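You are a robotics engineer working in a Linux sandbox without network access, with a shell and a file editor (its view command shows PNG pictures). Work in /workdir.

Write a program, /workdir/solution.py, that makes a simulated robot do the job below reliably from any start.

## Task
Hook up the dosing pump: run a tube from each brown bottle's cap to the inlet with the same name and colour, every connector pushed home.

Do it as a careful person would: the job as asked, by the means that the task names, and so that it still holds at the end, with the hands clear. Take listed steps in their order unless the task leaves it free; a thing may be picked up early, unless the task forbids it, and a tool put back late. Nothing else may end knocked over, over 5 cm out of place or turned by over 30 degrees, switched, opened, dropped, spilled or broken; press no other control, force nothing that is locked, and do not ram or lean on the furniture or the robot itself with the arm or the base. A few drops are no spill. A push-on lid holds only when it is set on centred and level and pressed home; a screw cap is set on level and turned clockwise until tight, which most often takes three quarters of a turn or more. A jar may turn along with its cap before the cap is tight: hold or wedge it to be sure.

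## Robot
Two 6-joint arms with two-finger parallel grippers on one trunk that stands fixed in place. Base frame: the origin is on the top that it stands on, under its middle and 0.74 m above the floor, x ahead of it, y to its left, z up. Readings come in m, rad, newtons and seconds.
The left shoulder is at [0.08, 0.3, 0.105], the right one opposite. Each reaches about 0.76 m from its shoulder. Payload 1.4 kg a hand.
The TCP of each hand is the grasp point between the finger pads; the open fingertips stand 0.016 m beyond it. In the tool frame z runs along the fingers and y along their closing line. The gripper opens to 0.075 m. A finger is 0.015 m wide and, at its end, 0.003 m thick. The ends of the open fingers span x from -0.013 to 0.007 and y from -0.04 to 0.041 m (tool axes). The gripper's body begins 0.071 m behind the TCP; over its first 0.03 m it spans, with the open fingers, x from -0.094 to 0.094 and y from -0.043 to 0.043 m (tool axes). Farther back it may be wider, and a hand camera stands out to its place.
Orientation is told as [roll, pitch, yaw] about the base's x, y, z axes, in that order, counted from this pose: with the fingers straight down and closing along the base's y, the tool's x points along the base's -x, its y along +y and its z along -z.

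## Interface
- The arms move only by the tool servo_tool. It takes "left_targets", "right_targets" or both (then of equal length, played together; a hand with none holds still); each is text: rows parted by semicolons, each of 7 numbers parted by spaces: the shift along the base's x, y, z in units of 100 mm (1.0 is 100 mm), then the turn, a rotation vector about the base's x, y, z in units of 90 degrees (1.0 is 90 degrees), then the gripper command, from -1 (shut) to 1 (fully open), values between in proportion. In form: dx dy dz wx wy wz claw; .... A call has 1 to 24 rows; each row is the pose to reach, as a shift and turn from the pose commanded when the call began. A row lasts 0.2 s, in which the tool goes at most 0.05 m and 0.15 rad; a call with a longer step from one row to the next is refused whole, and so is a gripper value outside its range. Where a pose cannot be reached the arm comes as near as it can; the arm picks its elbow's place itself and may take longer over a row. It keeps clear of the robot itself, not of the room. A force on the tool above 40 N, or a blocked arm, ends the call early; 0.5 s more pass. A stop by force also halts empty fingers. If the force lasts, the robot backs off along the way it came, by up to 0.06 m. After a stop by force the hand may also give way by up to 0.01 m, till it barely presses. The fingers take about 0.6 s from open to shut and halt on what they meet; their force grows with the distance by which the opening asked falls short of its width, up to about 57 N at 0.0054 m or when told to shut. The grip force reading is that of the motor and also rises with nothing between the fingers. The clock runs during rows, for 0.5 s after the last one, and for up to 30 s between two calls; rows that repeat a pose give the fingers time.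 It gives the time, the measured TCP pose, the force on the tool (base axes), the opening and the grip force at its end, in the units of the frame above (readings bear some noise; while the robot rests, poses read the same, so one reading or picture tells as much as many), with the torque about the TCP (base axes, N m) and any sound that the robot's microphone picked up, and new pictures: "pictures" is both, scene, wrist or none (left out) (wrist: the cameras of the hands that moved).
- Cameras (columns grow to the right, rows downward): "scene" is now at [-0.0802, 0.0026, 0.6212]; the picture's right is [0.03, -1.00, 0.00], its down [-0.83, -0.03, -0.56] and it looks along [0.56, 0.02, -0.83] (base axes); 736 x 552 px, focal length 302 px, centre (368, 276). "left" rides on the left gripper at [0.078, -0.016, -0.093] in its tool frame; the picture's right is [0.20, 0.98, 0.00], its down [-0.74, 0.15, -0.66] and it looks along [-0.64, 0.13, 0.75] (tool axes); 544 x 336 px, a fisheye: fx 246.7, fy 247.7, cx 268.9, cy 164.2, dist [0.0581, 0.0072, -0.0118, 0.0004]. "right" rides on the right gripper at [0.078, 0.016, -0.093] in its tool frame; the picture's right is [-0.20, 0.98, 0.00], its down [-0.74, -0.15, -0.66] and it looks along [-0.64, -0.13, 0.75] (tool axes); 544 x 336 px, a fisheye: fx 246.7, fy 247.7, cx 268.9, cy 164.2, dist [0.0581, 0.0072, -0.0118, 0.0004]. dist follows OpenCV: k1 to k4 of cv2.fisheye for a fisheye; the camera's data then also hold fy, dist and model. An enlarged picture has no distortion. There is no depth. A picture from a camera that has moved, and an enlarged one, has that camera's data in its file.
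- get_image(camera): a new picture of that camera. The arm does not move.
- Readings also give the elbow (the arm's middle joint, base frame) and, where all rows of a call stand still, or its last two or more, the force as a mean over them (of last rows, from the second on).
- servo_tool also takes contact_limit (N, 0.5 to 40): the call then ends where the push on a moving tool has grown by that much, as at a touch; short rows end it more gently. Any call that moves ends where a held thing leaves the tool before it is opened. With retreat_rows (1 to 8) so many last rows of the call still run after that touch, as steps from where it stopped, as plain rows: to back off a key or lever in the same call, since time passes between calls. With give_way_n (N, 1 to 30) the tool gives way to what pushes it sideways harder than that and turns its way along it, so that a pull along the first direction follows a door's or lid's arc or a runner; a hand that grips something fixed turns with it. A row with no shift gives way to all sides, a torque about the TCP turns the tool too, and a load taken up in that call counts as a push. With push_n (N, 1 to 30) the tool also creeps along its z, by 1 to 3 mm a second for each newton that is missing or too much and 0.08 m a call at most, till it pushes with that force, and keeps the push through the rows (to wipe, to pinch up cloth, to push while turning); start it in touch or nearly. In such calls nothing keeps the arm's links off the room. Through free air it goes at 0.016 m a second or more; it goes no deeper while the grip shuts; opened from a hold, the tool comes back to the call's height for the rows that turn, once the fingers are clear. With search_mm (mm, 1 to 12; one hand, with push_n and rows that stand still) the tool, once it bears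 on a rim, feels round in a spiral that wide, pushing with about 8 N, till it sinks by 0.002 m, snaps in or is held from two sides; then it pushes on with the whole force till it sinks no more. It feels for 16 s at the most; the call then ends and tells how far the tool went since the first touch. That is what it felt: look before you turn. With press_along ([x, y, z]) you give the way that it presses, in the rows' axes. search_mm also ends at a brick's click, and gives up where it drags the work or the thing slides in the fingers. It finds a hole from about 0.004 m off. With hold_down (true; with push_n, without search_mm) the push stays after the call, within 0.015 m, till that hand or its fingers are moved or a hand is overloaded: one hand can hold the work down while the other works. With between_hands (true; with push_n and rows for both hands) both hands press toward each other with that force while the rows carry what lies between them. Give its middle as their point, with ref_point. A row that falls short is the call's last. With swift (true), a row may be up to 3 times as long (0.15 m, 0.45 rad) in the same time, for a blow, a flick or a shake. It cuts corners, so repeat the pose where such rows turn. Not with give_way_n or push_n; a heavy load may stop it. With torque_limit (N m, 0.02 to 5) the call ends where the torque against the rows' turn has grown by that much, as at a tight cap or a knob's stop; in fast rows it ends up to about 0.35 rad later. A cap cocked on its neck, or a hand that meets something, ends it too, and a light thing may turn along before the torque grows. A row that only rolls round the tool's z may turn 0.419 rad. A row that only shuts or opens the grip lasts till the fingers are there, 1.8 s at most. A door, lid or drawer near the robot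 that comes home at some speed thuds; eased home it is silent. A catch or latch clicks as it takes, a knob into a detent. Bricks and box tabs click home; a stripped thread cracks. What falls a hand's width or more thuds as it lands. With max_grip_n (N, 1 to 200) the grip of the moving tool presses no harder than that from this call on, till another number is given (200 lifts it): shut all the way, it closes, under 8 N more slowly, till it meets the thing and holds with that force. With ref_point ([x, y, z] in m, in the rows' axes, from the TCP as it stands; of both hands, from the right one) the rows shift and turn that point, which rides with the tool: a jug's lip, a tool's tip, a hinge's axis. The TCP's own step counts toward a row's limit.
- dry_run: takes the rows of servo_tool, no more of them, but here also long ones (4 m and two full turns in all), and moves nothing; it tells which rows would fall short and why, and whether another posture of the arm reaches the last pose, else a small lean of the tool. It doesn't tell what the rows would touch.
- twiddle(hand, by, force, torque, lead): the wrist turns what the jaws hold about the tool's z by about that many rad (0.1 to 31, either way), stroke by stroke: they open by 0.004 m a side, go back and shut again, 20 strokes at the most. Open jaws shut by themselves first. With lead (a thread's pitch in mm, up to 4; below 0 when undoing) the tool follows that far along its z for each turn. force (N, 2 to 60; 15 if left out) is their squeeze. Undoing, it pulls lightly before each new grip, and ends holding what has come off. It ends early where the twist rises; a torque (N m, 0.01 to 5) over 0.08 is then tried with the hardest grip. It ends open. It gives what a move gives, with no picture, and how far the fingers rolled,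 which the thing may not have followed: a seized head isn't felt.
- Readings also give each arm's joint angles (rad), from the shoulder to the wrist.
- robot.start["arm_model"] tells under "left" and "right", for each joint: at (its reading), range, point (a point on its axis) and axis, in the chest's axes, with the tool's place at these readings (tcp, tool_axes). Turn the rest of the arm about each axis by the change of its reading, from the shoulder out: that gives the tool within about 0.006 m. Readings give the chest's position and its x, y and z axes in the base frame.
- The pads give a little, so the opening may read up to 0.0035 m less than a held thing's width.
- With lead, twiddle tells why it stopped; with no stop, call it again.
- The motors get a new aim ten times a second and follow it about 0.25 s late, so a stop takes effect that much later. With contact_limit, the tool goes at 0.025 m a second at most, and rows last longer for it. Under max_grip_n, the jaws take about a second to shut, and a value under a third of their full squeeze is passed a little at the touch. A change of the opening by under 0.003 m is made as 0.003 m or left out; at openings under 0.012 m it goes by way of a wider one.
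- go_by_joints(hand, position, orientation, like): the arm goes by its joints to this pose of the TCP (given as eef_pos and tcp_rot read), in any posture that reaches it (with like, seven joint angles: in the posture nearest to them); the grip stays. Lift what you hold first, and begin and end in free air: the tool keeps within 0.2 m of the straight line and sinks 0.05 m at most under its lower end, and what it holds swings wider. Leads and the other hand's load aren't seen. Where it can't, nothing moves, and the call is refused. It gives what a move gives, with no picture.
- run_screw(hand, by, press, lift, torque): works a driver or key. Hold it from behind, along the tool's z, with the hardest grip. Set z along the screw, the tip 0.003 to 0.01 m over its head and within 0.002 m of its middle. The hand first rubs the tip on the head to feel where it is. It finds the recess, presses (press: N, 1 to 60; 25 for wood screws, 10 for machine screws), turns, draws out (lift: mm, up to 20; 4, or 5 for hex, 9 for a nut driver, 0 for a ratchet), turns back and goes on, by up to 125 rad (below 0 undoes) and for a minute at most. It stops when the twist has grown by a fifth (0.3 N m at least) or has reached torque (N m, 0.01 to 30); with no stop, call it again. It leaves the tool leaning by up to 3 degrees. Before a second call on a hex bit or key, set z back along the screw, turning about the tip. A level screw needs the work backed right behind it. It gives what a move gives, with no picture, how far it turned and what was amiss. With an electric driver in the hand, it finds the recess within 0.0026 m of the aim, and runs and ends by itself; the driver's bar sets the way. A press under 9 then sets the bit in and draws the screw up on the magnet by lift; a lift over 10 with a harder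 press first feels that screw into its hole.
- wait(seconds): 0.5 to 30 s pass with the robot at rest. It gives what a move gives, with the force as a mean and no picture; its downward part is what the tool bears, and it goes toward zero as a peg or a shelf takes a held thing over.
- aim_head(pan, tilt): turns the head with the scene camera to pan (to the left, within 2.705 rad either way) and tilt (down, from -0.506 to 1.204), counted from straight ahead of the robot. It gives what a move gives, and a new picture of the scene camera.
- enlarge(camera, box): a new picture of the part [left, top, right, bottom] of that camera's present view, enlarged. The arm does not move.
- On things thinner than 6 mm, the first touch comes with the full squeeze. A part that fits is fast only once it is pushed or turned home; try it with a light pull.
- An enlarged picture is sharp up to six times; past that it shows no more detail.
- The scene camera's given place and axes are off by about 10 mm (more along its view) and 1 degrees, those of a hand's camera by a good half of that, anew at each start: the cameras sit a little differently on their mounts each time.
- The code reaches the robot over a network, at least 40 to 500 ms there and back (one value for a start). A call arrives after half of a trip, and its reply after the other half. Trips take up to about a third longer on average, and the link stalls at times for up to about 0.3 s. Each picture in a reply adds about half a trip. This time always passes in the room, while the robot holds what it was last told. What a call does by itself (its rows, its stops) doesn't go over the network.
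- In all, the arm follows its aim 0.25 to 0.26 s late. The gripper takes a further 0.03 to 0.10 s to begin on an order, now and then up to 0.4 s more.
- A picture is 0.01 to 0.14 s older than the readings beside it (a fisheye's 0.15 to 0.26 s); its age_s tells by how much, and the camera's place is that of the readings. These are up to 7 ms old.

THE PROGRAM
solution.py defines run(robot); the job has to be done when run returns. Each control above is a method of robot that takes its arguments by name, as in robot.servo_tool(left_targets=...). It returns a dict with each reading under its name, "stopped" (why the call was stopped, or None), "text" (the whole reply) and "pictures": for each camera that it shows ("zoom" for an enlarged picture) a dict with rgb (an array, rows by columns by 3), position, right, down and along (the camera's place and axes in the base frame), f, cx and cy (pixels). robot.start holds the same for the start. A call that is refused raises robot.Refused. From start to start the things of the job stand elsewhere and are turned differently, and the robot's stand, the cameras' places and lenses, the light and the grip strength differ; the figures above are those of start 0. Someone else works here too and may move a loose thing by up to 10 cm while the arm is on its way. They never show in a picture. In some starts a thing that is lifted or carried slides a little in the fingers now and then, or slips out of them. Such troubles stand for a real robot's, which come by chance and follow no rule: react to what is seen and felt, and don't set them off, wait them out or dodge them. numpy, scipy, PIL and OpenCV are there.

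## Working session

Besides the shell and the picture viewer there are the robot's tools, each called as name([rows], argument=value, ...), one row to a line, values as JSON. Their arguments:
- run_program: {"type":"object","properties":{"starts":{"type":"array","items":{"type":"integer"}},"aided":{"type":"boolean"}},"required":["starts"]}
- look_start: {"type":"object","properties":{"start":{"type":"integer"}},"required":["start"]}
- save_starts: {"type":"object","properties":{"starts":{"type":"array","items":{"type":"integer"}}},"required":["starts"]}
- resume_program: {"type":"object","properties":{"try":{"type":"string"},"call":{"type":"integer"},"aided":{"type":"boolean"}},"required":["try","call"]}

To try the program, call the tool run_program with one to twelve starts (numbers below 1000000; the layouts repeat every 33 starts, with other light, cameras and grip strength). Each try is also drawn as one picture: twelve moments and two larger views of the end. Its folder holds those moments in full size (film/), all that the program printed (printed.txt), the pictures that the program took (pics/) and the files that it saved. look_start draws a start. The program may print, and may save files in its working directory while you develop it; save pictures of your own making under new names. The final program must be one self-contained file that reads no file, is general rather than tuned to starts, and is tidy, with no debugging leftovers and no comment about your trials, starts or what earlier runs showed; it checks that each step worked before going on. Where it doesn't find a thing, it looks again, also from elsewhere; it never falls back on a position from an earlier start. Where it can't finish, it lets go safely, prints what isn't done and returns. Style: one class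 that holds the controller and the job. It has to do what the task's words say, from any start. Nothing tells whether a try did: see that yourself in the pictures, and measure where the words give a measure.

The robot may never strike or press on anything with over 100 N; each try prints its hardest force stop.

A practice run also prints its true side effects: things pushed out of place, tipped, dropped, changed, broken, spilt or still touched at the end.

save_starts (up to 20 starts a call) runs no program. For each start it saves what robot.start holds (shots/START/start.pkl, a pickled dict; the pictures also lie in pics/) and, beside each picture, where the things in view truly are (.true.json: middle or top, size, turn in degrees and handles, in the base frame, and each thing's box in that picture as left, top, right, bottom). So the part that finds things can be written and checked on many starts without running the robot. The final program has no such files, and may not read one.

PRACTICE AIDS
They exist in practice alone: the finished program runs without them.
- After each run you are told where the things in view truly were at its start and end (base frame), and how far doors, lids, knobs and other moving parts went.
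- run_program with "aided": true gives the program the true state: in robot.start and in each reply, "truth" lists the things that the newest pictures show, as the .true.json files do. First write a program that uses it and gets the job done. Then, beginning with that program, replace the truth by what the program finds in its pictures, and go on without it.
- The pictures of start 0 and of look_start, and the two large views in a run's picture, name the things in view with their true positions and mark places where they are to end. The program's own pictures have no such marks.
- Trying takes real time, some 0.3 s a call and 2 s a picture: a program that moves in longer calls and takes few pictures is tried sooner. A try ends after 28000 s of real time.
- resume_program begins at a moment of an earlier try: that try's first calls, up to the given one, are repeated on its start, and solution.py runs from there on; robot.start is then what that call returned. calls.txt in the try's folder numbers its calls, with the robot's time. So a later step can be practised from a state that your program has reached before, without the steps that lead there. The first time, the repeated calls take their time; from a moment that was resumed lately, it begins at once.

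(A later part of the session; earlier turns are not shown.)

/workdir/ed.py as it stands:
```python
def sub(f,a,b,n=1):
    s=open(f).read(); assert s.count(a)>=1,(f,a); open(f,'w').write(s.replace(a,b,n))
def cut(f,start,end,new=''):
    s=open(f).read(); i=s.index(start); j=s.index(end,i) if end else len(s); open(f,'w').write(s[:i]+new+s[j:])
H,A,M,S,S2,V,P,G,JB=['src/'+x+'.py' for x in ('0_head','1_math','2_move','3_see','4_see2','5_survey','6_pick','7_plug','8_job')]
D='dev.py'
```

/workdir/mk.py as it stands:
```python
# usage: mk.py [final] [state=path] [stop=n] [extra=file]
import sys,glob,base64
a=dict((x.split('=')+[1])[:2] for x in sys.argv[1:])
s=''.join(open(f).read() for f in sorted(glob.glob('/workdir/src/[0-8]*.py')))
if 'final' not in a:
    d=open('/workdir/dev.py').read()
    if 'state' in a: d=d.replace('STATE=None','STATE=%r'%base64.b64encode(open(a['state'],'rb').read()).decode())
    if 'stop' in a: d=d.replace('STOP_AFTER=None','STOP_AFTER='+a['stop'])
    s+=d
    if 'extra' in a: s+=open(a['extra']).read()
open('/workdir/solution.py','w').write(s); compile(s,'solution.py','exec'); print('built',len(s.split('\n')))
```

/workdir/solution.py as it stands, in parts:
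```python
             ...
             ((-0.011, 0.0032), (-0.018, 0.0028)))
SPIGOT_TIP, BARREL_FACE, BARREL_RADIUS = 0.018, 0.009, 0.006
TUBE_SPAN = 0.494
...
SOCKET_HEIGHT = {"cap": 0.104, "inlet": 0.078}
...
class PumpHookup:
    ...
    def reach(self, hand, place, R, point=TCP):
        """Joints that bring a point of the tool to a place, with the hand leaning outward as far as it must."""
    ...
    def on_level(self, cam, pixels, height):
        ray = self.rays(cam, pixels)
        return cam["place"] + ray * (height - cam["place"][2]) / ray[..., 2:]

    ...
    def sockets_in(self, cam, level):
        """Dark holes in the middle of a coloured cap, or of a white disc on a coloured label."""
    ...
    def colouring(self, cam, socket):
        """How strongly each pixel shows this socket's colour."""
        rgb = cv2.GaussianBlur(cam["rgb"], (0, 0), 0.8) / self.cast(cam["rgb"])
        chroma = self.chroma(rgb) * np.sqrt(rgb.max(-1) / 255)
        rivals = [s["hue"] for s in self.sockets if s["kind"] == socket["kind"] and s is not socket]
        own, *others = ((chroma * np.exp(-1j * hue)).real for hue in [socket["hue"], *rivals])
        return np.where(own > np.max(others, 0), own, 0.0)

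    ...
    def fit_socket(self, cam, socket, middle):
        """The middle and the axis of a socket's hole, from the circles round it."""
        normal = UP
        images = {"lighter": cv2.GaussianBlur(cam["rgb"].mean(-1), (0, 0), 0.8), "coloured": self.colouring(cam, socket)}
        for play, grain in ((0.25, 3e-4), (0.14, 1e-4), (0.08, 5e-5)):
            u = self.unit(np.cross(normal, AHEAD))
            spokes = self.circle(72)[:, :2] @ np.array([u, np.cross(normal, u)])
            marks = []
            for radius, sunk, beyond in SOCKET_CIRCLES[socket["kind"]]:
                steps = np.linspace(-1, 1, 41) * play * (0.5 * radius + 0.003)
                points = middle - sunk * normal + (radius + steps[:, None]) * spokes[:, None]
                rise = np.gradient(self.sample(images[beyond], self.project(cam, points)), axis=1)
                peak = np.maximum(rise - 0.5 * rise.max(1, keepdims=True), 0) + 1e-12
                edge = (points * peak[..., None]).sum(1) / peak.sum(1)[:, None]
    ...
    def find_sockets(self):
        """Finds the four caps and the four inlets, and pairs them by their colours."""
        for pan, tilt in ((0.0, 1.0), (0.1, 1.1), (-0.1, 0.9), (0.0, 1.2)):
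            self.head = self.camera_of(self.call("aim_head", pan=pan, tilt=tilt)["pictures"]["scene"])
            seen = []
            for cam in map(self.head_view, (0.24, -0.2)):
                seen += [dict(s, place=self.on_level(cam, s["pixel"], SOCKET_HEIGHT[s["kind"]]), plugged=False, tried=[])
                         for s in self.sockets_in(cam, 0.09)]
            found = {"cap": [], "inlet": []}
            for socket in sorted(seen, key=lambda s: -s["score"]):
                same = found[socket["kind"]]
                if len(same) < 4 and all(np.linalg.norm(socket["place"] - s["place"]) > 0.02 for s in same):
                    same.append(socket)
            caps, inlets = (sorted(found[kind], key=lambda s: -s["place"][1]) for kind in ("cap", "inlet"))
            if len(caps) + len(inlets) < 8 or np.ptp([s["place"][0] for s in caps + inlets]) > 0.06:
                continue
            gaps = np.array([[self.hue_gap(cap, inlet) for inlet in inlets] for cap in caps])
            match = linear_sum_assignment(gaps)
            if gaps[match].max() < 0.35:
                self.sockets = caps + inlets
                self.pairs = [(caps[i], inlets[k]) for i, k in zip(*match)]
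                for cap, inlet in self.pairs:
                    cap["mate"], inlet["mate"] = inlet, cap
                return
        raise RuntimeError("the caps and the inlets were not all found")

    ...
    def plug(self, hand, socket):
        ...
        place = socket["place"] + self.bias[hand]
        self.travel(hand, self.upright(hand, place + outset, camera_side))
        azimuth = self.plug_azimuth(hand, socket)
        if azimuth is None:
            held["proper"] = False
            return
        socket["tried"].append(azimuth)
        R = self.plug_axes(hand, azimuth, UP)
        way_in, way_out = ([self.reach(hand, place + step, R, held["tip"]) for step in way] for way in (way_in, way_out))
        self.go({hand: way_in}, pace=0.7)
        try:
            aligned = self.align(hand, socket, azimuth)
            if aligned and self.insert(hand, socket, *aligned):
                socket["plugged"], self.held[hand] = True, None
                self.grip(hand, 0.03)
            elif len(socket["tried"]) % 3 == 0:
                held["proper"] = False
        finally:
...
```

```bash
cd /workdir && sed -n '561p;664p;1259p' solution.py && python3 - <<'E'
from ed import *
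sub(H,"SPIGOT_TIP, BARREL_FACE, BARREL_RADIUS = 0.018, 0.009, 0.006","SPIGOT_TIP, BARREL_RADIUS = 0.018, 0.006")
sub(S,'''        images = {"lighter": cv2.GaussianBlur(cam["rgb"].mean(-1), (0, 0), 0.8), "coloured": self.colouring(cam, socket)}
''','''        images = {"lighter": cv2.GaussianBlur(cam["rgb"].mean(-1), (0, 0), 0.8),
                  "coloured": self.colouring(cam, socket)}
''')
sub(V,'''                seen += [dict(s, place=self.on_level(cam, s["pixel"], SOCKET_HEIGHT[s["kind"]]), plugged=False, tried=[])
                         for s in self.sockets_in(cam, 0.09)]
''','''                seen += [dict(s, place=self.on_level(cam, s["pixel"], SOCKET_HEIGHT[s["kind"]]),
                              plugged=False, tried=[]) for s in self.sockets_in(cam, 0.09)]
''')
sub(G,'''        way_in, way_out = ([self.reach(hand, place + step, R, held["tip"]) for step in way] for way in (way_in, way_out))
''','''        way_in = [self.reach(hand, place + step, R, held["tip"]) for step in way_in]
        way_out = [self.reach(hand, place + step, R, held["tip"]) for step in way_out]
''')
E
grep -n BARREL_FACE dev.py *.py | head -3; python3 mk.py final && awk 'length>120{print FILENAME": "FNR": "length}' solution.py; cp -r src src_072; cp solution.py final_072.py
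```

```text
        images = {"lighter": cv2.GaussianBlur(cam["rgb"].mean(-1), (0, 0), 0.8), "coloured": self.colouring(cam, socket)}
                seen += [dict(s, place=self.on_level(cam, s["pixel"], SOCKET_HEIGHT[s["kind"]]), plugged=False, tried=[])
        way_in, way_out = ([self.reach(hand, place + step, R, held["tip"]) for step in way] for way in (way_in, way_out))
solution.py:51:SPIGOT_TIP, BARREL_FACE, BARREL_RADIUS = 0.018, 0.009, 0.006
built 1402
```

run_program(starts=[100,101,102,103,104,105,106,107,108,109,110,111])

```text
start 100: the program ran to its end; ended at 1121 s after 801 calls; force stops 0; side effects: none; picture: runs/072_start100/film.png
truly, at the start (base frame, m): feed tube middle [0.395, 0.08, 0.003]; tube connector middle [0.391, -0.167, 0.006], turned -1.0 degrees; tube connector middle [0.401, 0.327, 0.006], turned 179.0 degrees; feed tube middle [0.34, 0.017, 0.004]; tube connector middle [0.344, -0.229, 0.006], turned -1.0 degrees; tube connector middle [0.305, 0.26, 0.006], turned -165.0 degrees; feed tube middle [0.337, 0.082, 0.003]; tube connector middle [0.305, -0.163, 0.006], turned -7.0 degrees; tube connector middle [0.373, 0.325, 0.006], turned 169.0 degrees; feed tube middle [0.272, -0.016, 0.003]; tube connector middle [0.293, -0.262, 0.006], turned 5.0 degrees; tube connector middle [0.25, 0.23, 0.006], turned -175.0 degrees; catch bottle middle [0.3, -0.383, 0.046], turned 90.0 degrees; catch bottle middle [0.3, -0.467, 0.046], turned 90.0 degrees; marine feed bottle middle [0.175, 0.295, 0.055], turned 90.0 degrees; violet feed bottle middle [0.175, 0.215, 0.055], turned 90.0 degrees
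truly, at the end (base frame, m): feed tube middle [0.247, 0.22, 0.161]; tube connector middle [0.153, 0.123, 0.086], turned -60.0 degrees; tube connector middle [0.176, 0.295, 0.113], turned -66.0 degrees; feed tube middle [0.256, 0.118, 0.138]; tube connector middle [0.168, 0.025, 0.086], turned -70.0 degrees; tube connector middle [0.175, 0.215, 0.113], turned -77.0 degrees; feed tube middle [0.236, -0.047, 0.163]; tube connector middle [0.176, -0.195, 0.113], turned -39.0 degrees; tube connector middle [0.16, 0.074, 0.086], turned -36.0 degrees; feed tube middle [0.254, -0.085, 0.096]; tube connector middle [0.176, -0.115, 0.113], turned -68.0 degrees; tube connector middle [0.175, -0.024, 0.086], turned -56.0 degrees; scent card middle [0.275, 0.525, 0.033], turned 90.0 degrees; yellow divider middle [0.305, 0.525, 0.03], turned 90.0 degrees; yellow divider middle [0.335, 0.525, 0.03], turned 90.0 degrees; black divider middle [0.365, 0.525, 0.03], turned 90.0 degrees
all tubes are hooked up

start 101: the program ran to its end; ended at 1371 s after 799 calls; force stops 0; side effects: none; picture: runs/072_start101/film.png
truly, at the start (base frame, m): feed tube middle [0.362, -0.036, 0.003]; tube connector middle [0.355, -0.283, 0.006], turned -2.0 degrees; tube connector middle [0.37, 0.211, 0.006], turned 178.0 degrees; feed tube middle [0.339, 0.018, 0.003]; tube connector middle [0.339, -0.229, 0.006], turned 0.0 degrees; tube connector middle [0.34, 0.266, 0.006], turned 179.0 degrees; feed tube middle [0.278, -0.022, 0.004]; tube connector middle [0.26, -0.268, 0.006], turned -7.0 degrees; tube connector middle [0.306, 0.223, 0.006], turned 169.0 degrees; feed tube middle [0.299, 0.087, 0.003]; tube connector middle [0.338, 0.33, 0.006], turned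 175.0 degrees; catch bottle middle [0.3, -0.383, 0.046], turned 90.0 degrees; catch bottle middle [0.3, -0.467, 0.046], turned 90.0 degrees; marine feed bottle middle [0.175, 0.295, 0.055], turned 90.0 degrees; black divider middle [0.395, 0.525, 0.03], turned 90.0 degrees; violet feed bottle middle [0.175, 0.215, 0.055], turned 90.0 degrees
truly, at the end (base frame, m): feed tube middle [0.265, 0.229, 0.153]; tube connector middle [0.187, 0.127, 0.086], turned -61.0 degrees; tube connector middle [0.176, 0.295, 0.113], turned -71.0 degrees; feed tube middle [0.24, -0.055, 0.181]; tube connector middle [0.176, -0.195, 0.113], turned -41.0 degrees; tube connector middle [0.182, 0.078, 0.086], turned -70.0 degrees; feed tube middle [0.262, -0.06, 0.132]; tube connector middle [0.176, -0.115, 0.113], turned -72.0 degrees; tube connector middle [0.172, -0.021, 0.086], turned -15.0 degrees; feed tube middle [0.257, 0.098, 0.143]; tube connector middle [0.177, 0.028, 0.086], turned -79.0 degrees; tube connector middle [0.176, 0.215, 0.113], turned -91.0 degrees; scent card middle [0.275, 0.525, 0.033], turned 90.0 degrees; yellow divider middle [0.305, 0.525, 0.03], turned 90.0 degrees; yellow divider middle [0.335, 0.525, 0.03], turned 90.0 degrees; black divider middle [0.365, 0.525, 0.03], turned 90.0 degrees
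all tubes are hooked up

start 102: the program ran to its end; ended at 1463 s after 855 calls; force stops 0; side effects: none; picture: runs/072_start102/film.png
truly, at the start (base frame, m): feed tube middle [0.397, -0.013, 0.003]; tube connector middle [0.377, -0.26, 0.006], turned -5.0 degrees; tube connector middle [0.418, 0.233, 0.006], turned 175.0 degrees; feed tube middle [0.311, -0.062, 0.003]; tube connector middle [0.286, -0.306, 0.006], turned -3.0 degrees; tube connector middle [0.346, 0.181, 0.006], turned 178.0 degrees; feed tube middle [0.329, 0.083, 0.004]; tube connector middle [0.326, -0.164, 0.006], turned -3.0 degrees; tube connector middle [0.33, 0.329, 0.006], turned 177.0 degrees; feed tube middle [0.256, 0.092, 0.003]; tube connector middle [0.26, -0.155, 0.006], turned 1.0 degrees; tube connector middle [0.25, 0.339, 0.006], turned -179.0 degrees; catch bottle middle [0.3, -0.383, 0.046], turned 90.0 degrees; catch bottle middle [0.3, -0.467, 0.046], turned 90.0 degrees; marine feed bottle middle [0.175, 0.295, 0.055], turned 90.0 degrees; violet feed bottle middle [0.175, 0.215, 0.055], turned 90.0 degrees
truly, at the end (base frame, m): feed tube middle [0.236, -0.044, 0.177]; tube connector middle [0.176, -0.195, 0.113], turned -49.0 degrees; tube connector middle [0.175, 0.076, 0.086], turned -41.0 degrees; feed tube middle [0.264, -0.058, 0.131]; tube connector middle [0.175, -0.115, 0.113], turned -80.0 degrees; tube connector middle [0.183, -0.023, 0.086], turned -61.0 degrees; feed tube middle [0.259, 0.1, 0.138]; tube connector middle [0.179, 0.026, 0.086], turned -80.0 degrees; tube connector middle [0.176, 0.215, 0.113], turned -100.0 degrees; feed tube middle [0.246, 0.197, 0.182]; tube connector middle [0.171, 0.126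, 0.086], turned -59.0 degrees; tube connector middle [0.176, 0.295, 0.113], turned -71.0 degrees; scent card middle [0.275, 0.525, 0.033], turned 90.0 degrees; catch bottle middle [0.3, -0.467, 0.046], turned 90.0 degrees; yellow divider middle [0.305, 0.525, 0.03], turned 90.0 degrees; yellow divider middle [0.335, 0.525, 0.03], turned 90.0 degrees
all tubes are hooked up

start 103: the program ran to its end; ended at 1139 s after 810 calls; force stops 1, the hardest at 40 N; side effects: none; picture: runs/072_start103/film.png
truly, at the start (base frame, m): feed tube middle [0.398, 0.08, 0.003]; tube connector middle [0.378, -0.166, 0.006], turned -5.0 degrees; tube connector middle [0.417, 0.326, 0.006], turned 176.0 degrees; feed tube middle [0.293, -0.065, 0.005]; tube connector middle [0.223, -0.297, 0.006], turned -11.0 degrees; tube connector middle [0.436, 0.126, 0.006], turned 123.0 degrees; feed tube middle [0.325, 0.087, 0.003]; tube connector middle [0.313, -0.16, 0.006], turned -3.0 degrees; tube connector middle [0.336, 0.334, 0.006], turned 177.0 degrees; feed tube middle [0.265, -0.014, 0.003]; tube connector middle [0.291, -0.256, 0.006], turned -4.0 degrees; tube connector middle [0.243, 0.229, 0.006], turned 177.0 degrees; catch bottle middle [0.3, -0.383, 0.046], turned 90.0 degrees; catch bottle middle [0.3, -0.467, 0.046], turned 90.0 degrees; marine feed bottle middle [0.175, 0.295, 0.055], turned 90.0 degrees; black divider middle [0.395, 0.525, 0.03], turned 90.0 degrees
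truly, at the end (base frame, m): feed tube middle [0.235, 0.211, 0.179]; tube connector middle [0.141, 0.121, 0.086], turned -58.0 degrees; tube connector middle [0.176, 0.295, 0.113], turned -69.0 degrees; feed tube middle [0.235, -0.039, 0.143]; tube connector middle [0.175, -0.115, 0.113], turned -77.0 degrees; tube connector middle [0.132, -0.028, 0.086], turned -58.0 degrees; feed tube middle [0.226, -0.054, 0.171]; tube connector middle [0.176, -0.195, 0.113], turned -27.0 degrees; tube connector middle [0.138, 0.071, 0.086], turned -59.0 degrees; feed tube middle [0.23, 0.105, 0.171]; tube connector middle [0.135, 0.021, 0.086], turned -68.0 degrees; tube connector middle [0.176, 0.215, 0.113], turned -69.0 degrees; scent card middle [0.275, 0.525, 0.033], turned 90.0 degrees; yellow divider middle [0.305, 0.525, 0.03], turned 90.0 degrees; yellow divider middle [0.335, 0.525, 0.03], turned 90.0 degrees; catch bottle middle [0.3, -0.467, 0.046], turned 90.0 degrees
all tubes are hooked up

start 104: the program ran to its end; ended at 690 s after 466 calls; force stops 0; side effects: none; picture: runs/072_start104/film.png
truly, at the start (base frame, m): feed tube middle [0.448, 0.019, 0.003]; tube connector middle [0.436, -0.228, 0.006], turned -3.0 degrees; tube connector middle [0.46, 0.266, 0.006], turned 177.0 degrees; feed tube middle [0.392, 0.038, 0.003]; tube connector middle [0.393, -0.209, 0.006], turned 0.0 degrees; tube connector middle [0.393, 0.285, 0.006], turned -180.0 degrees; feed tube middle [0.372, 0.09, 0.003]; tube connector middle [0.353, -0.156, 0.006], turned -4.0 degrees; tube connector middle [0.389, 0.337, 0.006], turned 174.0 degrees; feed tube middle [0.317, 0.097, 0.003]; tube connector middle [0.31, -0.15, 0.006], turned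 -2.0 degrees; tube connector middle [0.324, 0.344, 0.006], turned 178.0 degrees; catch bottle middle [0.35, -0.383, 0.046], turned 90.0 degrees; marine feed bottle middle [0.225, 0.295, 0.055], turned 90.0 degrees; catch bottle middle [0.35, -0.467, 0.046], turned 90.0 degrees; violet feed bottle middle [0.225, 0.215, 0.055], turned 90.0 degrees
truly, at the end (base frame, m): feed tube middle [0.451, 0.019, 0.003]; tube connector middle [0.437, -0.228, 0.006], turned -7.0 degrees; tube connector middle [0.46, 0.266, 0.006], turned 177.0 degrees; feed tube middle [0.398, -0.002, 0.003]; tube connector middle [0.392, -0.248, 0.006], turned 2.0 degrees; tube connector middle [0.385, 0.241, 0.006], turned -166.0 degrees; feed tube middle [0.31, 0.115, 0.149]; tube connector middle [0.228, 0.022, 0.086], turned -78.0 degrees; tube connector middle [0.225, 0.214, 0.113], turned -71.0 degrees; feed tube middle [0.366, -0.101, 0.046]; tube connector middle [0.37, -0.263, 0.009], turned -8.0 degrees; tube connector middle [0.226, -0.028, 0.088], turned -66.0 degrees; scent card middle [0.325, 0.525, 0.033], turned 90.0 degrees; square post middle [0.188, -0.445, 0.091], turned 90.0 degrees; yellow divider middle [0.355, 0.525, 0.03], turned 90.0 degrees; grooved liner middle [0.21, 0.525, 0.02], turned 90.0 degrees
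giving up: no end of the tube is within reach
not done: 3 of the four tubes are not hooked up

start 105: the program ran to its end; ended at 1142 s after 856 calls; force stops 0; side effects: none; picture: runs/072_start105/film.png
truly, at the start (base frame, m): feed tube middle [0.402, 0.052, 0.003]; tube connector middle [0.4, -0.195, 0.006], turned -1.0 degrees; tube connector middle [0.405, 0.299, 0.006], turned 179.0 degrees; feed tube middle [0.267, -0.023, 0.003]; tube connector middle [0.289, -0.269, 0.006], turned 5.0 degrees; tube connector middle [0.245, 0.223, 0.006], turned -175.0 degrees; feed tube middle [0.332, -0.026, 0.004]; tube connector middle [0.365, -0.271, 0.006], turned 7.0 degrees; tube connector middle [0.292, 0.217, 0.009], turned -169.0 degrees; feed tube middle [0.311, 0.04, 0.003]; tube connector middle [0.3, -0.206, 0.006], turned -3.0 degrees; tube connector middle [0.326, 0.287, 0.006], turned 178.0 degrees; catch bottle middle [0.3, -0.383, 0.046], turned 90.0 degrees; catch bottle middle [0.3, -0.467, 0.046], turned 90.0 degrees; marine feed bottle middle [0.175, 0.295, 0.055], turned 90.0 degrees; thumb nut middle [0.185, -0.385, 0.033], turned 90.0 degrees
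truly, at the end (base frame, m): feed tube middle [0.243, 0.206, 0.176]; tube connector middle [0.152, 0.127, 0.086], turned -61.0 degrees; tube connector middle [0.176, 0.295, 0.113], turned -71.0 degrees; feed tube middle [0.247, -0.068, 0.111]; tube connector middle [0.175, -0.115, 0.113], turned -73.0 degrees; tube connector middle [0.158, -0.022, 0.086], turned -71.0 degrees; feed tube middle [0.241, 0.101, 0.169]; tube connector middle [0.156, 0.027, 0.086], turned -82.0 degrees; tube connector middle [0.175, 0.215, 0.113], turned -71.0 degrees; feed tube middle [0.233, -0.05, 0.169]; tube connector middle [0.176, -0.195, 0.113], turned -43.0 degrees; tube connector middle [0.154, 0.078, 0.086], turned -51.0 degrees; scent card middle [0.275, 0.525, 0.033], turned 90.0 degrees; yellow divider middle [0.305, 0.525, 0.03], turned 90.0 degrees; yellow divider middle [0.335, 0.525, 0.03], turned 90.0 degrees; catch bottle middle [0.3, -0.467, 0.046], turned 90.0 degrees
all tubes are hooked up

start 106: the program ran to its end; ended at 1228 s after 829 calls; force stops 0; side effects: none; picture: runs/072_start106/film.png
truly, at the start (base frame, m): feed tube middle [0.396, 0.099, 0.003]; tube connector middle [0.376, -0.147, 0.006], turned -5.0 degrees; tube connector middle [0.417, 0.345, 0.006], turned 175.0 degrees; feed tube middle [0.278, -0.046, 0.004]; tube connector middle [0.234, -0.287, 0.006], turned -2.0 degrees; tube connector middle [0.334, 0.193, 0.006], turned 168.0 degrees; feed tube middle [0.348, -0.001, 0.003]; tube connector middle [0.33, -0.248, 0.006], turned -4.0 degrees; tube connector middle [0.365, 0.245, 0.006], turned 176.0 degrees; feed tube middle [0.299, 0.078, 0.003]; tube connector middle [0.286, -0.168, 0.006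], turned -4.0 degrees; tube connector middle [0.322, 0.322, 0.006], turned 169.0 degrees; catch bottle middle [0.3, -0.383, 0.046], turned 90.0 degrees; catch bottle middle [0.3, -0.467, 0.046], turned 90.0 degrees; marine feed bottle middle [0.175, 0.295, 0.055], turned 90.0 degrees; black divider middle [0.395, 0.525, 0.03], turned 90.0 degrees
truly, at the end (base frame, m): feed tube middle [0.266, 0.226, 0.163]; tube connector middle [0.194, 0.123, 0.087], turned -68.0 degrees; tube connector middle [0.176, 0.295, 0.113], turned -67.0 degrees; feed tube middle [0.27, 0.127, 0.142]; tube connector middle [0.194, 0.024, 0.086], turned -88.0 degrees; tube connector middle [0.176, 0.215, 0.113], turned -69.0 degrees; feed tube middle [0.257, -0.058, 0.16]; tube connector middle [0.175, -0.195, 0.113], turned -49.0 degrees; tube connector middle [0.194, 0.074, 0.086], turned -22.0 degrees; feed tube middle [0.265, -0.095, 0.116]; tube connector middle [0.175, -0.115, 0.113], turned -80.0 degrees; tube connector middle [0.194, -0.026, 0.086], turned -45.0 degrees; scent card middle [0.275, 0.525, 0.033], turned 90.0 degrees; yellow divider middle [0.305, 0.525, 0.03], turned 90.0 degrees; yellow divider middle [0.335, 0.525, 0.03], turned 90.0 degrees; black divider middle [0.365, 0.525, 0.03], turned 90.0 degrees
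all tubes are hooked up

start 107: the program ran to its end; ended at 1374 s after 812 calls; force stops 1, the hardest at 40 N; side effects: none; picture: runs/072_start107/film.png
truly, at the start (base frame, m): feed tube middle [0.394, 0.094, 0.003]; tube connector middle [0.422, -0.151, 0.006], turned 6.0 degrees; tube connector middle [0.367, 0.34, 0.006], turned -174.0 degrees; feed tube middle [0.34, -0.07, 0.003]; tube connector middle [0.326, -0.316, 0.006], turned -4.0 degrees; tube connector middle [0.356, 0.177, 0.006], turned 177.0 degrees; feed tube middle [0.296, -0.018, 0.003]; tube connector middle [0.282, -0.265, 0.006], turned -1.0 degrees; tube connector middle [0.312, 0.229, 0.006], turned 178.0 degrees; feed tube middle [0.292, -0.029, 0.004]; tube connector middle [0.316, -0.271, 0.006], turned -3.0 degrees; tube connector middle [0.264, 0.214, 0.006], turned 178.0 degrees; catch bottle middle [0.3, -0.383, 0.046], turned 90.0 degrees; catch bottle middle [0.3, -0.467, 0.046], turned 90.0 degrees; marine feed bottle middle [0.175, 0.295, 0.055], turned 90.0 degrees; violet feed bottle middle [0.175, 0.215, 0.055], turned 90.0 degrees
truly, at the end (base frame, m): feed tube middle [0.258, 0.219, 0.151]; tube connector middle [0.168, 0.125, 0.086], turned -57.0 degrees; tube connector middle [0.176, 0.295, 0.113], turned -64.0 degrees; feed tube middle [0.229, -0.041, 0.185]; tube connector middle [0.176, -0.195, 0.113], turned -36.0 degrees; tube connector middle [0.172, 0.076, 0.086], turned -45.0 degrees; feed tube middle [0.256, -0.072, 0.084]; tube connector middle [0.176, -0.115, 0.113], turned -66.0 degrees; tube connector middle [0.18, -0.024, 0.086], turned -55.0 degrees; feed tube middle [0.252, 0.091, 0.118]; tube connector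 middle [0.176, 0.026, 0.086], turned -66.0 degrees; tube connector middle [0.175, 0.215, 0.113], turned -84.0 degrees; scent card middle [0.275, 0.525, 0.033], turned 90.0 degrees; catch bottle middle [0.3, -0.467, 0.046], turned 90.0 degrees; yellow divider middle [0.305, 0.525, 0.03], turned 90.0 degrees; yellow divider middle [0.335, 0.525, 0.03], turned 90.0 degrees
all tubes are hooked up

start 108: the program ran to its end; ended at 1201 s after 923 calls; force stops 0; side effects: none; picture: runs/072_start108/film.png
truly, at the start (base frame, m): feed tube middle [0.383, 0.066, 0.003]; tube connector middle [0.385, -0.181, 0.006], turned 0.0 degrees; tube connector middle [0.381, 0.313, 0.006], turned -180.0 degrees; feed tube middle [0.36, -0.019, 0.003]; tube connector middle [0.36, -0.266, 0.006], turned 0.0 degrees; tube connector middle [0.362, 0.228, 0.006], turned 180.0 degrees; feed tube middle [0.293, -0.059, 0.003]; tube connector middle [0.29, -0.305, 0.006], turned -1.0 degrees; tube connector middle [0.295, 0.189, 0.006], turned 179.0 degrees; feed tube middle [0.248, 0.086, 0.003]; tube connector middle [0.231, -0.161, 0.006], turned -4.0 degrees; tube connector middle [0.264, 0.332, 0.006], turned 176.0 degrees; catch bottle middle [0.3, -0.383, 0.046], turned 90.0 degrees; catch bottle middle [0.3, -0.467, 0.046], turned 90.0 degrees; marine feed bottle middle [0.175, 0.295, 0.055], turned 90.0 degrees; thumb nut middle [0.185, -0.385, 0.033], turned 90.0 degrees
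truly, at the end (base frame, m): feed tube middle [0.259, 0.223, 0.172]; tube connector middle [0.185, 0.126, 0.086], turned -41.0 degrees; tube connector middle [0.176, 0.295, 0.113], turned -67.0 degrees; feed tube middle [0.245, -0.053, 0.174]; tube connector middle [0.176, -0.195, 0.113], turned -41.0 degrees; tube connector middle [0.181, 0.076, 0.086], turned -67.0 degrees; feed tube middle [0.257, 0.113, 0.161]; tube connector middle [0.177, 0.026, 0.086], turned -81.0 degrees; tube connector middle [0.176, 0.215, 0.113], turned -86.0 degrees; feed tube middle [0.26, -0.087, 0.133]; tube connector middle [0.176, -0.115, 0.113], turned -82.0 degrees; tube connector middle [0.173, -0.024, 0.086], turned -56.0 degrees; scent card middle [0.275, 0.525, 0.033], turned 90.0 degrees; yellow divider middle [0.305, 0.525, 0.03], turned 90.0 degrees; catch bottle middle [0.3, -0.467, 0.046], turned 90.0 degrees; yellow divider middle [0.335, 0.525, 0.03], turned 90.0 degrees
all tubes are hooked up

start 109: the program ran to its end; ended at 1244 s after 862 calls; force stops 0; side effects: none; picture: runs/072_start109/film.png
truly, at the start (base frame, m): feed tube middle [0.411, -0.065, 0.003]; tube connector middle [0.409, -0.312, 0.006], turned -1.0 degrees; tube connector middle [0.415, 0.182, 0.006], turned 179.0 degrees; feed tube middle [0.367, 0.001, 0.003]; tube connector middle [0.359, -0.246, 0.006], turned -2.0 degrees; tube connector middle [0.376, 0.248, 0.006], turned 178.0 degrees; feed tube middle [0.384, 0.086, 0.003]; tube connector middle [0.379, -0.161, 0.006], turned -1.0 degrees; tube connector middle [0.387, 0.333, 0.006], turned 179.0 degrees; feed tube middle [0.314, -0.027, 0.003]; tube connector middle [0.29, -0.273, 0.006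], turned -5.0 degrees; tube connector middle [0.337, 0.219, 0.006], turned 175.0 degrees; catch bottle middle [0.35, -0.383, 0.046], turned 90.0 degrees; marine feed bottle middle [0.225, 0.295, 0.055], turned 90.0 degrees; catch bottle middle [0.35, -0.467, 0.046], turned 90.0 degrees; violet feed bottle middle [0.225, 0.215, 0.055], turned 90.0 degrees
truly, at the end (base frame, m): feed tube middle [0.305, 0.221, 0.157]; tube connector middle [0.215, 0.124, 0.086], turned -58.0 degrees; tube connector middle [0.226, 0.295, 0.113], turned -69.0 degrees; feed tube middle [0.3, 0.12, 0.147]; tube connector middle [0.204, 0.024, 0.086], turned -88.0 degrees; tube connector middle [0.227, 0.215, 0.113], turned -68.0 degrees; feed tube middle [0.285, -0.054, 0.165]; tube connector middle [0.225, -0.195, 0.113], turned -37.0 degrees; tube connector middle [0.209, 0.074, 0.086], turned -38.0 degrees; feed tube middle [0.296, -0.055, 0.153]; tube connector middle [0.225, -0.115, 0.113], turned -67.0 degrees; tube connector middle [0.198, -0.025, 0.087], turned -49.0 degrees; square post middle [0.188, -0.445, 0.091], turned 90.0 degrees; scent card middle [0.325, 0.525, 0.033], turned 90.0 degrees; catch bottle middle [0.35, -0.467, 0.046], turned 90.0 degrees; filter stand base middle [0.25, -0.65, 0.012], turned 90.0 degrees
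all tubes are hooked up

start 110: the program ran to its end; ended at 1065 s after 774 calls; force stops 1, the hardest at 40 N; side effects: none; picture: runs/072_start110/film.png
truly, at the start (base frame, m): feed tube middle [0.402, 0.0, 0.003]; tube connector middle [0.389, -0.247, 0.006], turned -3.0 degrees; tube connector middle [0.416, 0.246, 0.006], turned 177.0 degrees; feed tube middle [0.281, -0.074, 0.003]; tube connector middle [0.276, -0.321, 0.006], turned -1.0 degrees; tube connector middle [0.288, 0.173, 0.006], turned 179.0 degrees; feed tube middle [0.334, 0.079, 0.003]; tube connector middle [0.313, -0.167, 0.006], turned -5.0 degrees; tube connector middle [0.353, 0.325, 0.006], turned 175.0 degrees; feed tube middle [0.24, 0.048, 0.003]; tube connector middle [0.248, -0.199, 0.006], turned 2.0 degrees; tube connector middle [0.232, 0.295, 0.006], turned -178.0 degrees; catch bottle middle [0.3, -0.383, 0.046], turned 90.0 degrees; catch bottle middle [0.3, -0.467, 0.046], turned 90.0 degrees; marine feed bottle middle [0.175, 0.295, 0.055], turned 90.0 degrees; thumb nut middle [0.185, -0.385, 0.033], turned 90.0 degrees
truly, at the end (base frame, m): feed tube middle [0.243, 0.219, 0.167]; tube connector middle [0.147, 0.126, 0.086], turned -52.0 degrees; tube connector middle [0.176, 0.295, 0.113], turned -69.0 degrees; feed tube middle [0.238, -0.056, 0.11]; tube connector middle [0.175, -0.115, 0.113], turned -83.0 degrees; tube connector middle [0.153, -0.024, 0.087], turned -70.0 degrees; feed tube middle [0.245, 0.107, 0.153]; tube connector middle [0.151, 0.026, 0.086], turned -83.0 degrees; tube connector middle [0.176, 0.215, 0.113], turned -90.0 degrees; feed tube middle [0.23, -0.052, 0.171]; tube connector middle [0.175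, -0.195, 0.113], turned -42.0 degrees; tube connector middle [0.149, 0.076, 0.086], turned -60.0 degrees; scent card middle [0.275, 0.525, 0.033], turned 90.0 degrees; yellow divider middle [0.305, 0.525, 0.03], turned 90.0 degrees; catch bottle middle [0.3, -0.467, 0.046], turned 90.0 degrees; yellow divider middle [0.335, 0.525, 0.03], turned 90.0 degrees
all tubes are hooked up

start 111: the program ran to its end; ended at 937 s after 677 calls; force stops 0; side effects: feed tube a on the floor; feed tube b on the floor; picture: runs/072_start111/film.png
truly, at the start (base frame, m): feed tube middle [0.393, -0.063, 0.003]; tube connector middle [0.414, -0.309, 0.006], turned 5.0 degrees; tube connector middle [0.373, 0.183, 0.006], turned -175.0 degrees; feed tube middle [0.338, -0.008, 0.004]; tube connector middle [0.345, -0.255, 0.006], turned 0.0 degrees; tube connector middle [0.336, 0.238, 0.006], turned -178.0 degrees; feed tube middle [0.342, 0.087, 0.003]; tube connector middle [0.313, -0.158, 0.006], turned -5.0 degrees; tube connector middle [0.378, 0.331, 0.006], turned 173.0 degrees; feed tube middle [0.285, -0.024, 0.003]; tube connector middle [0.31, -0.27, 0.006], turned 6.0 degrees; tube connector middle [0.258, 0.222, 0.006], turned -174.0 degrees; catch bottle middle [0.3, -0.383, 0.046], turned 90.0 degrees; catch bottle middle [0.3, -0.467, 0.046], turned 90.0 degrees; marine feed bottle middle [0.175, 0.295, 0.055], turned 90.0 degrees; violet feed bottle middle [0.175, 0.215, 0.055], turned 90.0 degrees
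truly, at the end (base frame, m): feed tube middle [0.256, -0.058, 0.157]; tube connector middle [0.176, -0.195, 0.113], turned -38.0 degrees; tube connector middle [0.186, 0.069, 0.086], turned -66.0 degrees; feed tube middle [0.552, 0.088, -0.736]; tube connector middle [0.599, -0.151, -0.734], turned -176.0 degrees; feed tube middle [0.265, 0.114, 0.134]; tube connector middle [0.186, 0.018, 0.086], turned -79.0 degrees; tube connector middle [0.176, 0.215, 0.113], turned -87.0 degrees; feed tube middle [0.257, -0.084, 0.092]; tube connector middle [0.176, -0.114, 0.113], turned -79.0 degrees; tube connector middle [0.186, -0.031, 0.086], turned -66.0 degrees; scent card middle [0.275, 0.525, 0.033], turned 90.0 degrees; yellow divider middle [0.305, 0.525, 0.03], turned 90.0 degrees; yellow divider middle [0.335, 0.525, 0.03], turned 90.0 degrees; catch bottle middle [0.3, -0.467, 0.046], turned 90.0 degrees; black divider middle [0.365, 0.525, 0.03], turned 90.0 degrees
giving up: no end of the tube is within reach
not done: 1 of the four tubes are not hooked up
```

View /workdir/runs/072_start104/film.png

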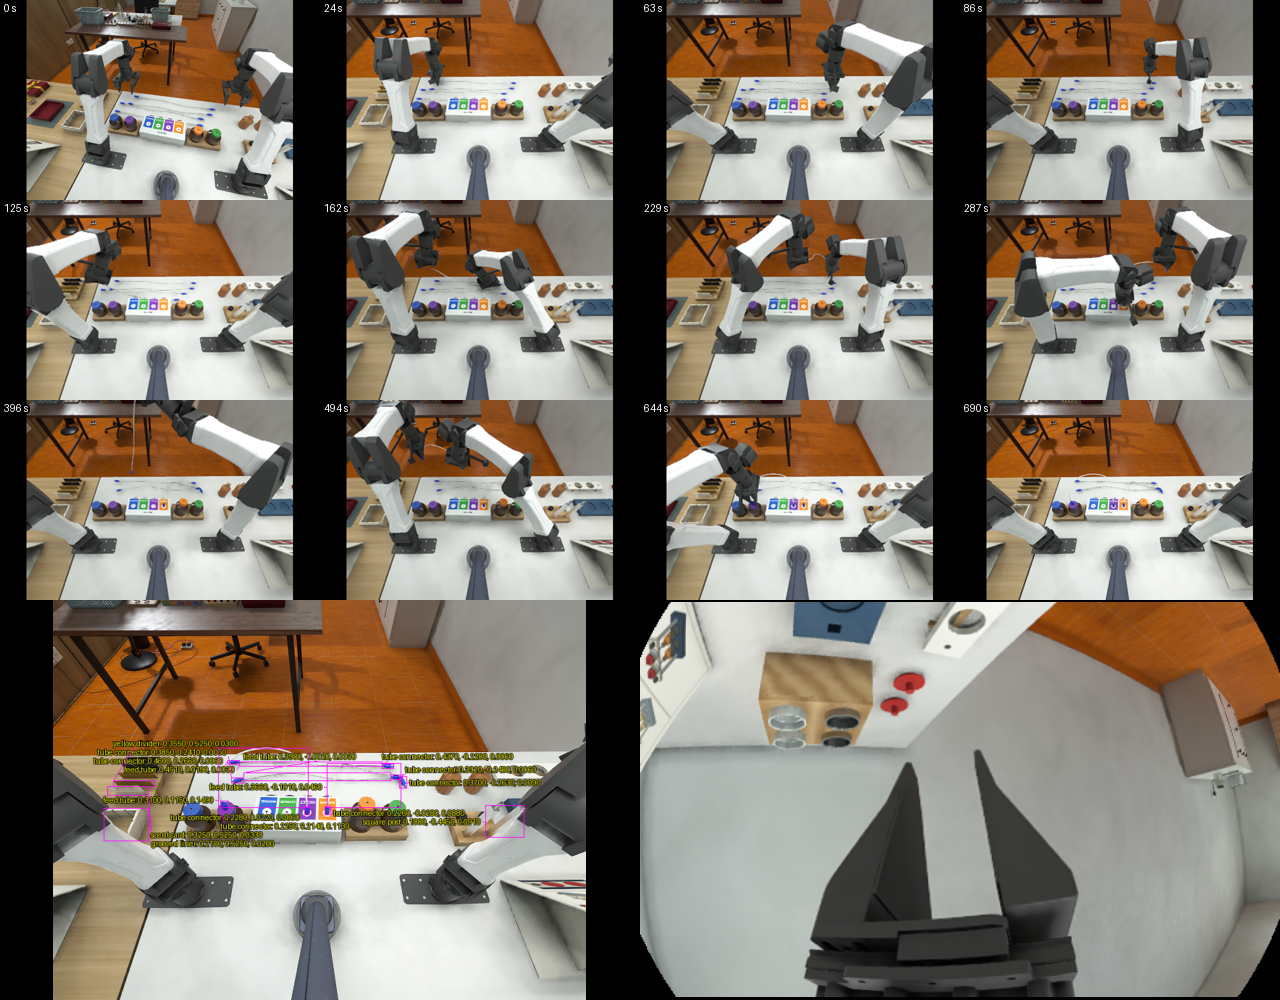

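View /workdir/runs/072_start111/film.png

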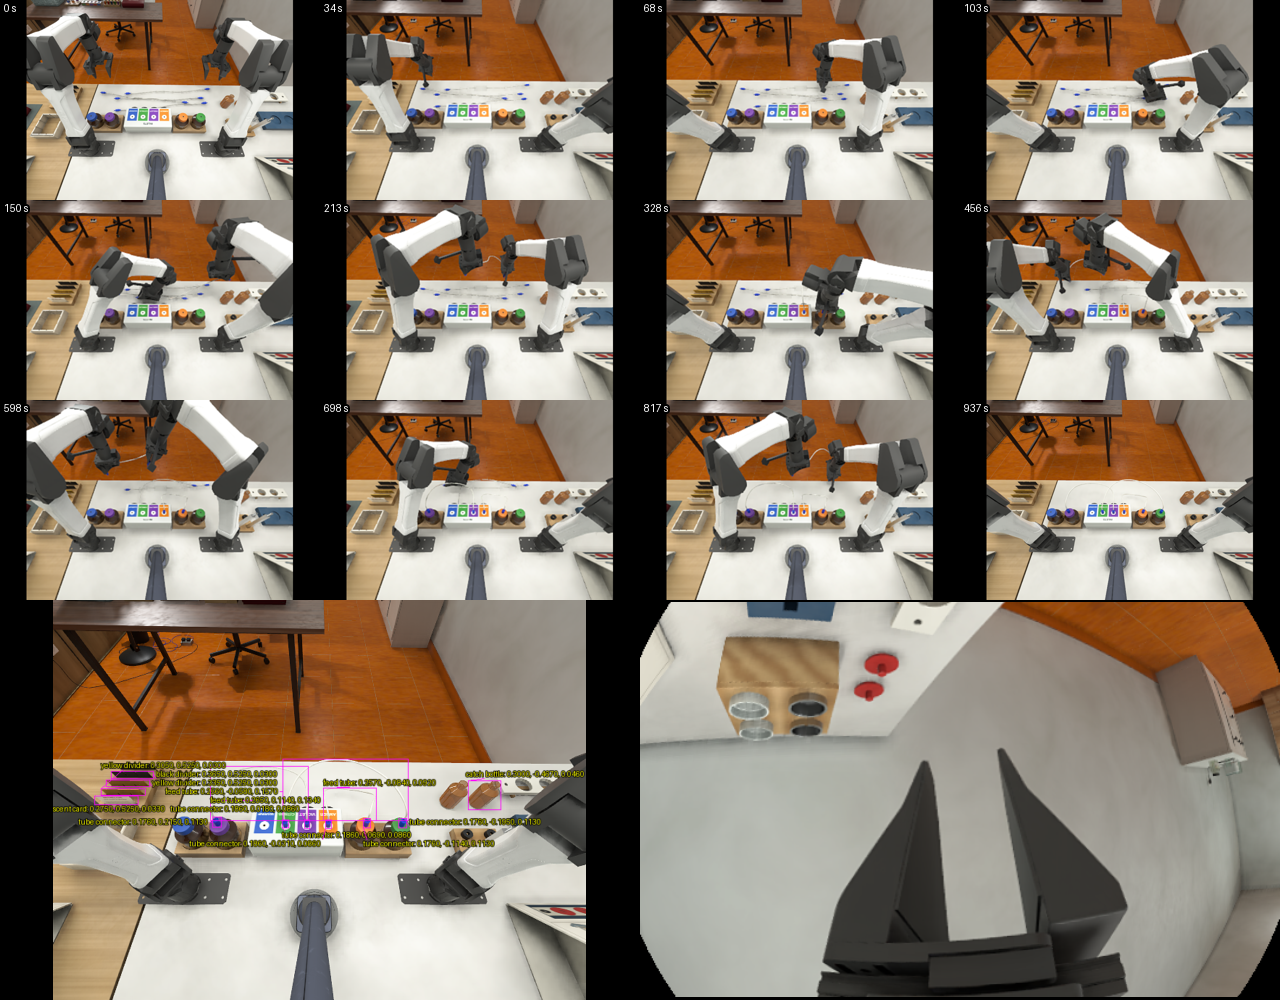

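```bash
cd /workdir && ls runs/072_start104 && ls runs/072_start104/pics | wc -l && cat runs/072_start104/printed.txt && sed -n '1,6p' runs/072_start104/calls.txt | cut -c1-300; cat wm.py
```

```text
calls.txt
film
film.png
pics
printed.txt
solution.py
166
giving up: no end of the tube is within reach
not done: 3 of the four tubes are not hooked up
1 1.2 s servo_tool
2 4.0 s servo_tool
3 5.2 s aim_head
4 5.5 s enlarge
5 5.8 s enlarge
6 6.1 s enlarge
# wm.py run cols n1 n2 ...: montage of watch pictures
import sys,glob
from PIL import Image,ImageDraw
d='runs/'+sys.argv[1]; cols=int(sys.argv[2]); fs=sorted(glob.glob(d+'/w_*.jpg'))
if len(sys.argv)>3:
    want=set()
    for a in sys.argv[3:]:
        p=a.split('-'); want|=set(range(int(p[0]),int(p[-1])+1))
    fs=[f for f in fs if int(f[-8:-4]) in want]
w=1500//cols; ims=[Image.open(f) for f in fs]; h=int(w*ims[0].size[1]/ims[0].size[0])
M=Image.new('RGB',(w*cols,h*((len(ims)+cols-1)//cols)))
for i,(f,im) in enumerate(zip(fs,ims)):
    im=im.resize((w,h)); ImageDraw.Draw(im).text((3,3),f[-8:-4],fill='yellow'); M.paste(im,(i%cols*w,i//cols*h))
M.save('v/a.png'); print(len(ims))
```

```bash
cd /workdir && ls runs/072_start104/pics | grep png | tr '\n' ' '; echo; grep -v -e servo_tool runs/072_start104/calls.txt | awk '{printf "%s:%d:%s ", $1,$2,substr($4,1,3)}'; echo; echo; ls runs/072_start111/pics | grep png | tr '\n' ' '; echo; grep -v -e servo_tool runs/072_start111/calls.txt | awk '{printf "%s:%d:%s ", $1,$2,substr($4,1,3)}'
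```

```text
000_left.png 000_right.png 000_scene.png 003_scene.png 004_zoom.png 005_zoom.png 006_zoom.png 007_zoom.png 011_zoom.png 014_zoom.png 015_zoom.png 045_zoom.png 048_zoom.png 049_zoom.png 077_zoom.png 078_zoom.png 079_zoom.png 080_zoom.png 081_zoom.png 086_zoom.png 089_zoom.png 092_zoom.png 111_zoom.png 116_zoom.png 118_zoom.png 120_zoom.png 137_zoom.png 159_zoom.png 164_zoom.png 185_zoom.png 186_zoom.png 193_zoom.png 195_zoom.png 198_zoom.png 202_zoom.png 206_zoom.png 215_zoom.png 238_zoom.png 240_zoom.png 242_zoom.png 247_zoom.png 250_zoom.png 254_zoom.png 277_zoom.png 278_zoom.png 279_zoom.png 280_zoom.png 281_zoom.png 285_zoom.png 288_zoom.png 290_zoom.png 309_zoom.png 314_zoom.png 316_zoom.png 319_zoom.png 341_zoom.png 362_zoom.png 367_zoom.png 390_zoom.png 391_zoom.png 397_zoom.png 399_zoom.png 402_zoom.png 404_zoom.png 408_zoom.png 412_zoom.png 436_zoom.png 438_zoom.png 440_zoom.png 443_zoom.png 446_zoom.png 449_zoom.png 494_zoom.png 495_zoom.png 496_zoom.png 497_zoom.png 498_zoom.png 501_zoom.png 503_zoom.png 505_zoom.png 510_zoom.png 512_zoom.png 514_zoom.png 
3:5:aim 4:5:enl 5:5:enl 6:6:enl 7:7:enl 10:14:enl 12:18:enl 13:19:enl 37:58:enl 39:63:enl 40:63:enl 62:97:enl 63:98:enl 64:98:enl 65:98:enl 66:99:enl 70:107:enl 73:110:enl 75:112:enl 87:137:wai 90:147:enl 94:155:enl 96:157:enl 98:158:enl 112:186:enl 132:213:enl 136:222:enl 155:248:enl 156:249:enl 159:256:dry 162:260:enl 164:263:enl 167:265:enl 171:269:enl 174:273:enl 183:282:enl 201:310:dry 204:315:enl 206:317:enl 208:319:enl 212:322:enl 215:326:enl 219:329:enl 240:359:enl 241:360:enl 242:360:enl 243:360:enl 244:361:enl 248:369:enl 251:372:enl 253:374:enl 267:400:wai 270:409:enl 274:418:enl 276:420:enl 279:422:enl 300:458:enl 320:486:enl 324:495:enl 346:526:enl 347:527:enl 350:534:dry 353:539:enl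 355:541:enl 358:544:enl 360:545:enl 363:549:enl 367:552:enl 387:583:dry 390:587:enl 392:589:enl 394:590:enl 397:593:enl 400:596:enl 403:599:enl 446:652:enl 447:652:enl 448:653:enl 449:653:enl 450:654:enl 453:663:enl 455:665:enl 457:667:enl 461:680:enl 463:682:enl 465:684:enl 

000_left.png 000_right.png 000_scene.png 003_scene.png 004_zoom.png 005_zoom.png 006_zoom.png 007_zoom.png 011_zoom.png 014_zoom.png 015_zoom.png 046_zoom.png 049_zoom.png 050_zoom.png 079_zoom.png 080_zoom.png 082_zoom.png 083_zoom.png 084_zoom.png 089_zoom.png 092_zoom.png 095_zoom.png 114_zoom.png 119_zoom.png 121_zoom.png 123_zoom.png 140_zoom.png 161_zoom.png 166_zoom.png 188_zoom.png 189_zoom.png 196_zoom.png 198_zoom.png 201_zoom.png 207_zoom.png 211_zoom.png 214_zoom.png 237_zoom.png 239_zoom.png 241_zoom.png 243_zoom.png 246_zoom.png 250_zoom.png 291_zoom.png 292_zoom.png 293_zoom.png 294_zoom.png 295_zoom.png 298_zoom.png 301_zoom.png 303_zoom.png 319_zoom.png 323_zoom.png 326_zoom.png 328_zoom.png 345_zoom.png 367_zoom.png 371_zoom.png 393_zoom.png 395_zoom.png 414_zoom.png 418_zoom.png 420_zoom.png 422_zoom.png 441_zoom.png 463_zoom.png 464_zoom.png 471_zoom.png 473_zoom.png 475_zoom.png 477_zoom.png 480_zoom.png 485_zoom.png 507_zoom.png 509_zoom.png 512_zoom.png 514_zoom.png 517_zoom.png 522_zoom.png 540_zoom.png 541_zoom.png 542_zoom.png 543_zoom.png 544_zoom.png 547_zoom.png 550_zoom.png 552_zoom.png 568_zoom.png 572_zoom.png 574_zoom.png 576_zoom.png 591_zoom.png 613_zoom.png 617_zoom.png 639_zoom.png 640_zoom.png 646_zoom.png 648_zoom.png 651_zoom.png 653_zoom.png 656_zoom.png 660_zoom.png 679_zoom.png 681_zoom.png 683_zoom.png 685_zoom.png 688_zoom.png 691_zoom.png 712_zoom.png 713_zoom.png 714_zoom.png 715_zoom.png 716_zoom.png 720_zoom.png 722_zoom.png 724_zoom.png 728_zoom.png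 730_zoom.png 732_zoom.png 
3:4:aim 4:5:enl 5:5:enl 6:5:enl 7:6:enl 10:12:enl 12:17:enl 13:17:enl 38:53:enl 40:57:enl 41:58:enl 65:90:enl 66:90:enl 67:90:enl 68:90:enl 69:91:enl 73:99:enl 76:102:enl 78:103:enl 90:126:wai 93:136:enl 97:143:enl 99:145:enl 101:146:enl 115:172:enl 134:195:enl 138:203:enl 158:228:enl 159:229:enl 162:235:dry 165:239:enl 167:241:enl 170:243:enl 176:248:enl 179:251:enl 182:253:enl 200:279:dry 203:283:enl 205:285:enl 207:287:enl 209:288:enl 212:291:enl 216:294:enl 254:336:enl 255:336:enl 256:336:enl 257:336:enl 258:337:enl 261:344:enl 263:345:enl 265:346:enl 277:369:wai 280:379:enl 283:385:enl 286:388:enl 288:389:enl 304:418:enl 325:443:enl 329:451:enl 350:478:enl 352:479:enl 366:513:wai 369:523:enl 373:530:enl 375:532:enl 377:533:enl 395:565:enl 416:591:enl 417:591:enl 420:598:dry 423:602:enl 425:604:enl 427:605:enl 429:607:enl 432:610:enl 437:614:enl 455:640:dry 458:642:enl 460:644:enl 463:646:enl 465:648:enl 468:651:enl 473:655:enl 490:678:enl 491:678:enl 492:678:enl 493:678:enl 494:679:enl 497:686:enl 500:689:enl 502:690:enl 514:712:wai 517:722:enl 521:730:enl 523:731:enl 525:732:enl 539:758:enl 560:785:enl 564:794:enl 585:819:enl 586:820:enl 589:826:dry 592:831:enl 594:832:enl 597:835:enl 599:836:enl 602:839:enl 606:842:enl 621:865:dry 624:868:enl 626:869:enl 628:871:enl 630:872:enl 633:875:enl 636:877:enl 657:903:enl 658:903:enl 659:903:enl 660:903:enl 661:904:enl 664:912:enl 666:914:enl 668:916:enl 672:928:enl 674:930:enl 676:932:enl 
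```

```bash
cd /workdir && cat > zm.py <<'E'
# zm.py run cols n1 n2 ...: montage of the program's zoom pictures
import sys,glob
from PIL import Image,ImageDraw
d='runs/'+sys.argv[1]; cols=int(sys.argv[2]); fs=[glob.glob(d+'/pics/%03d_*.png'%int(a))[0] for a in sys.argv[3:]]
w=1500//cols; h=int(w*0.75)
M=Image.new('RGB',(w*cols,h*((len(fs)+cols-1)//cols)))
for i,f in enumerate(fs):
    im=Image.open(f).convert('RGB'); im.thumbnail((w,h)) if im.size[0]>w or im.size[1]>h else None
    ImageDraw.Draw(im).text((3,3),f.split('/')[-1][:3],fill='red'); M.paste(im,(i%cols*w,i//cols*h))
M.save('v/a.png')
E
python3 zm.py 072_start104 3 186 206 215 250 254 277 279 281 494 496 498 436
```

```text
(no output)
```

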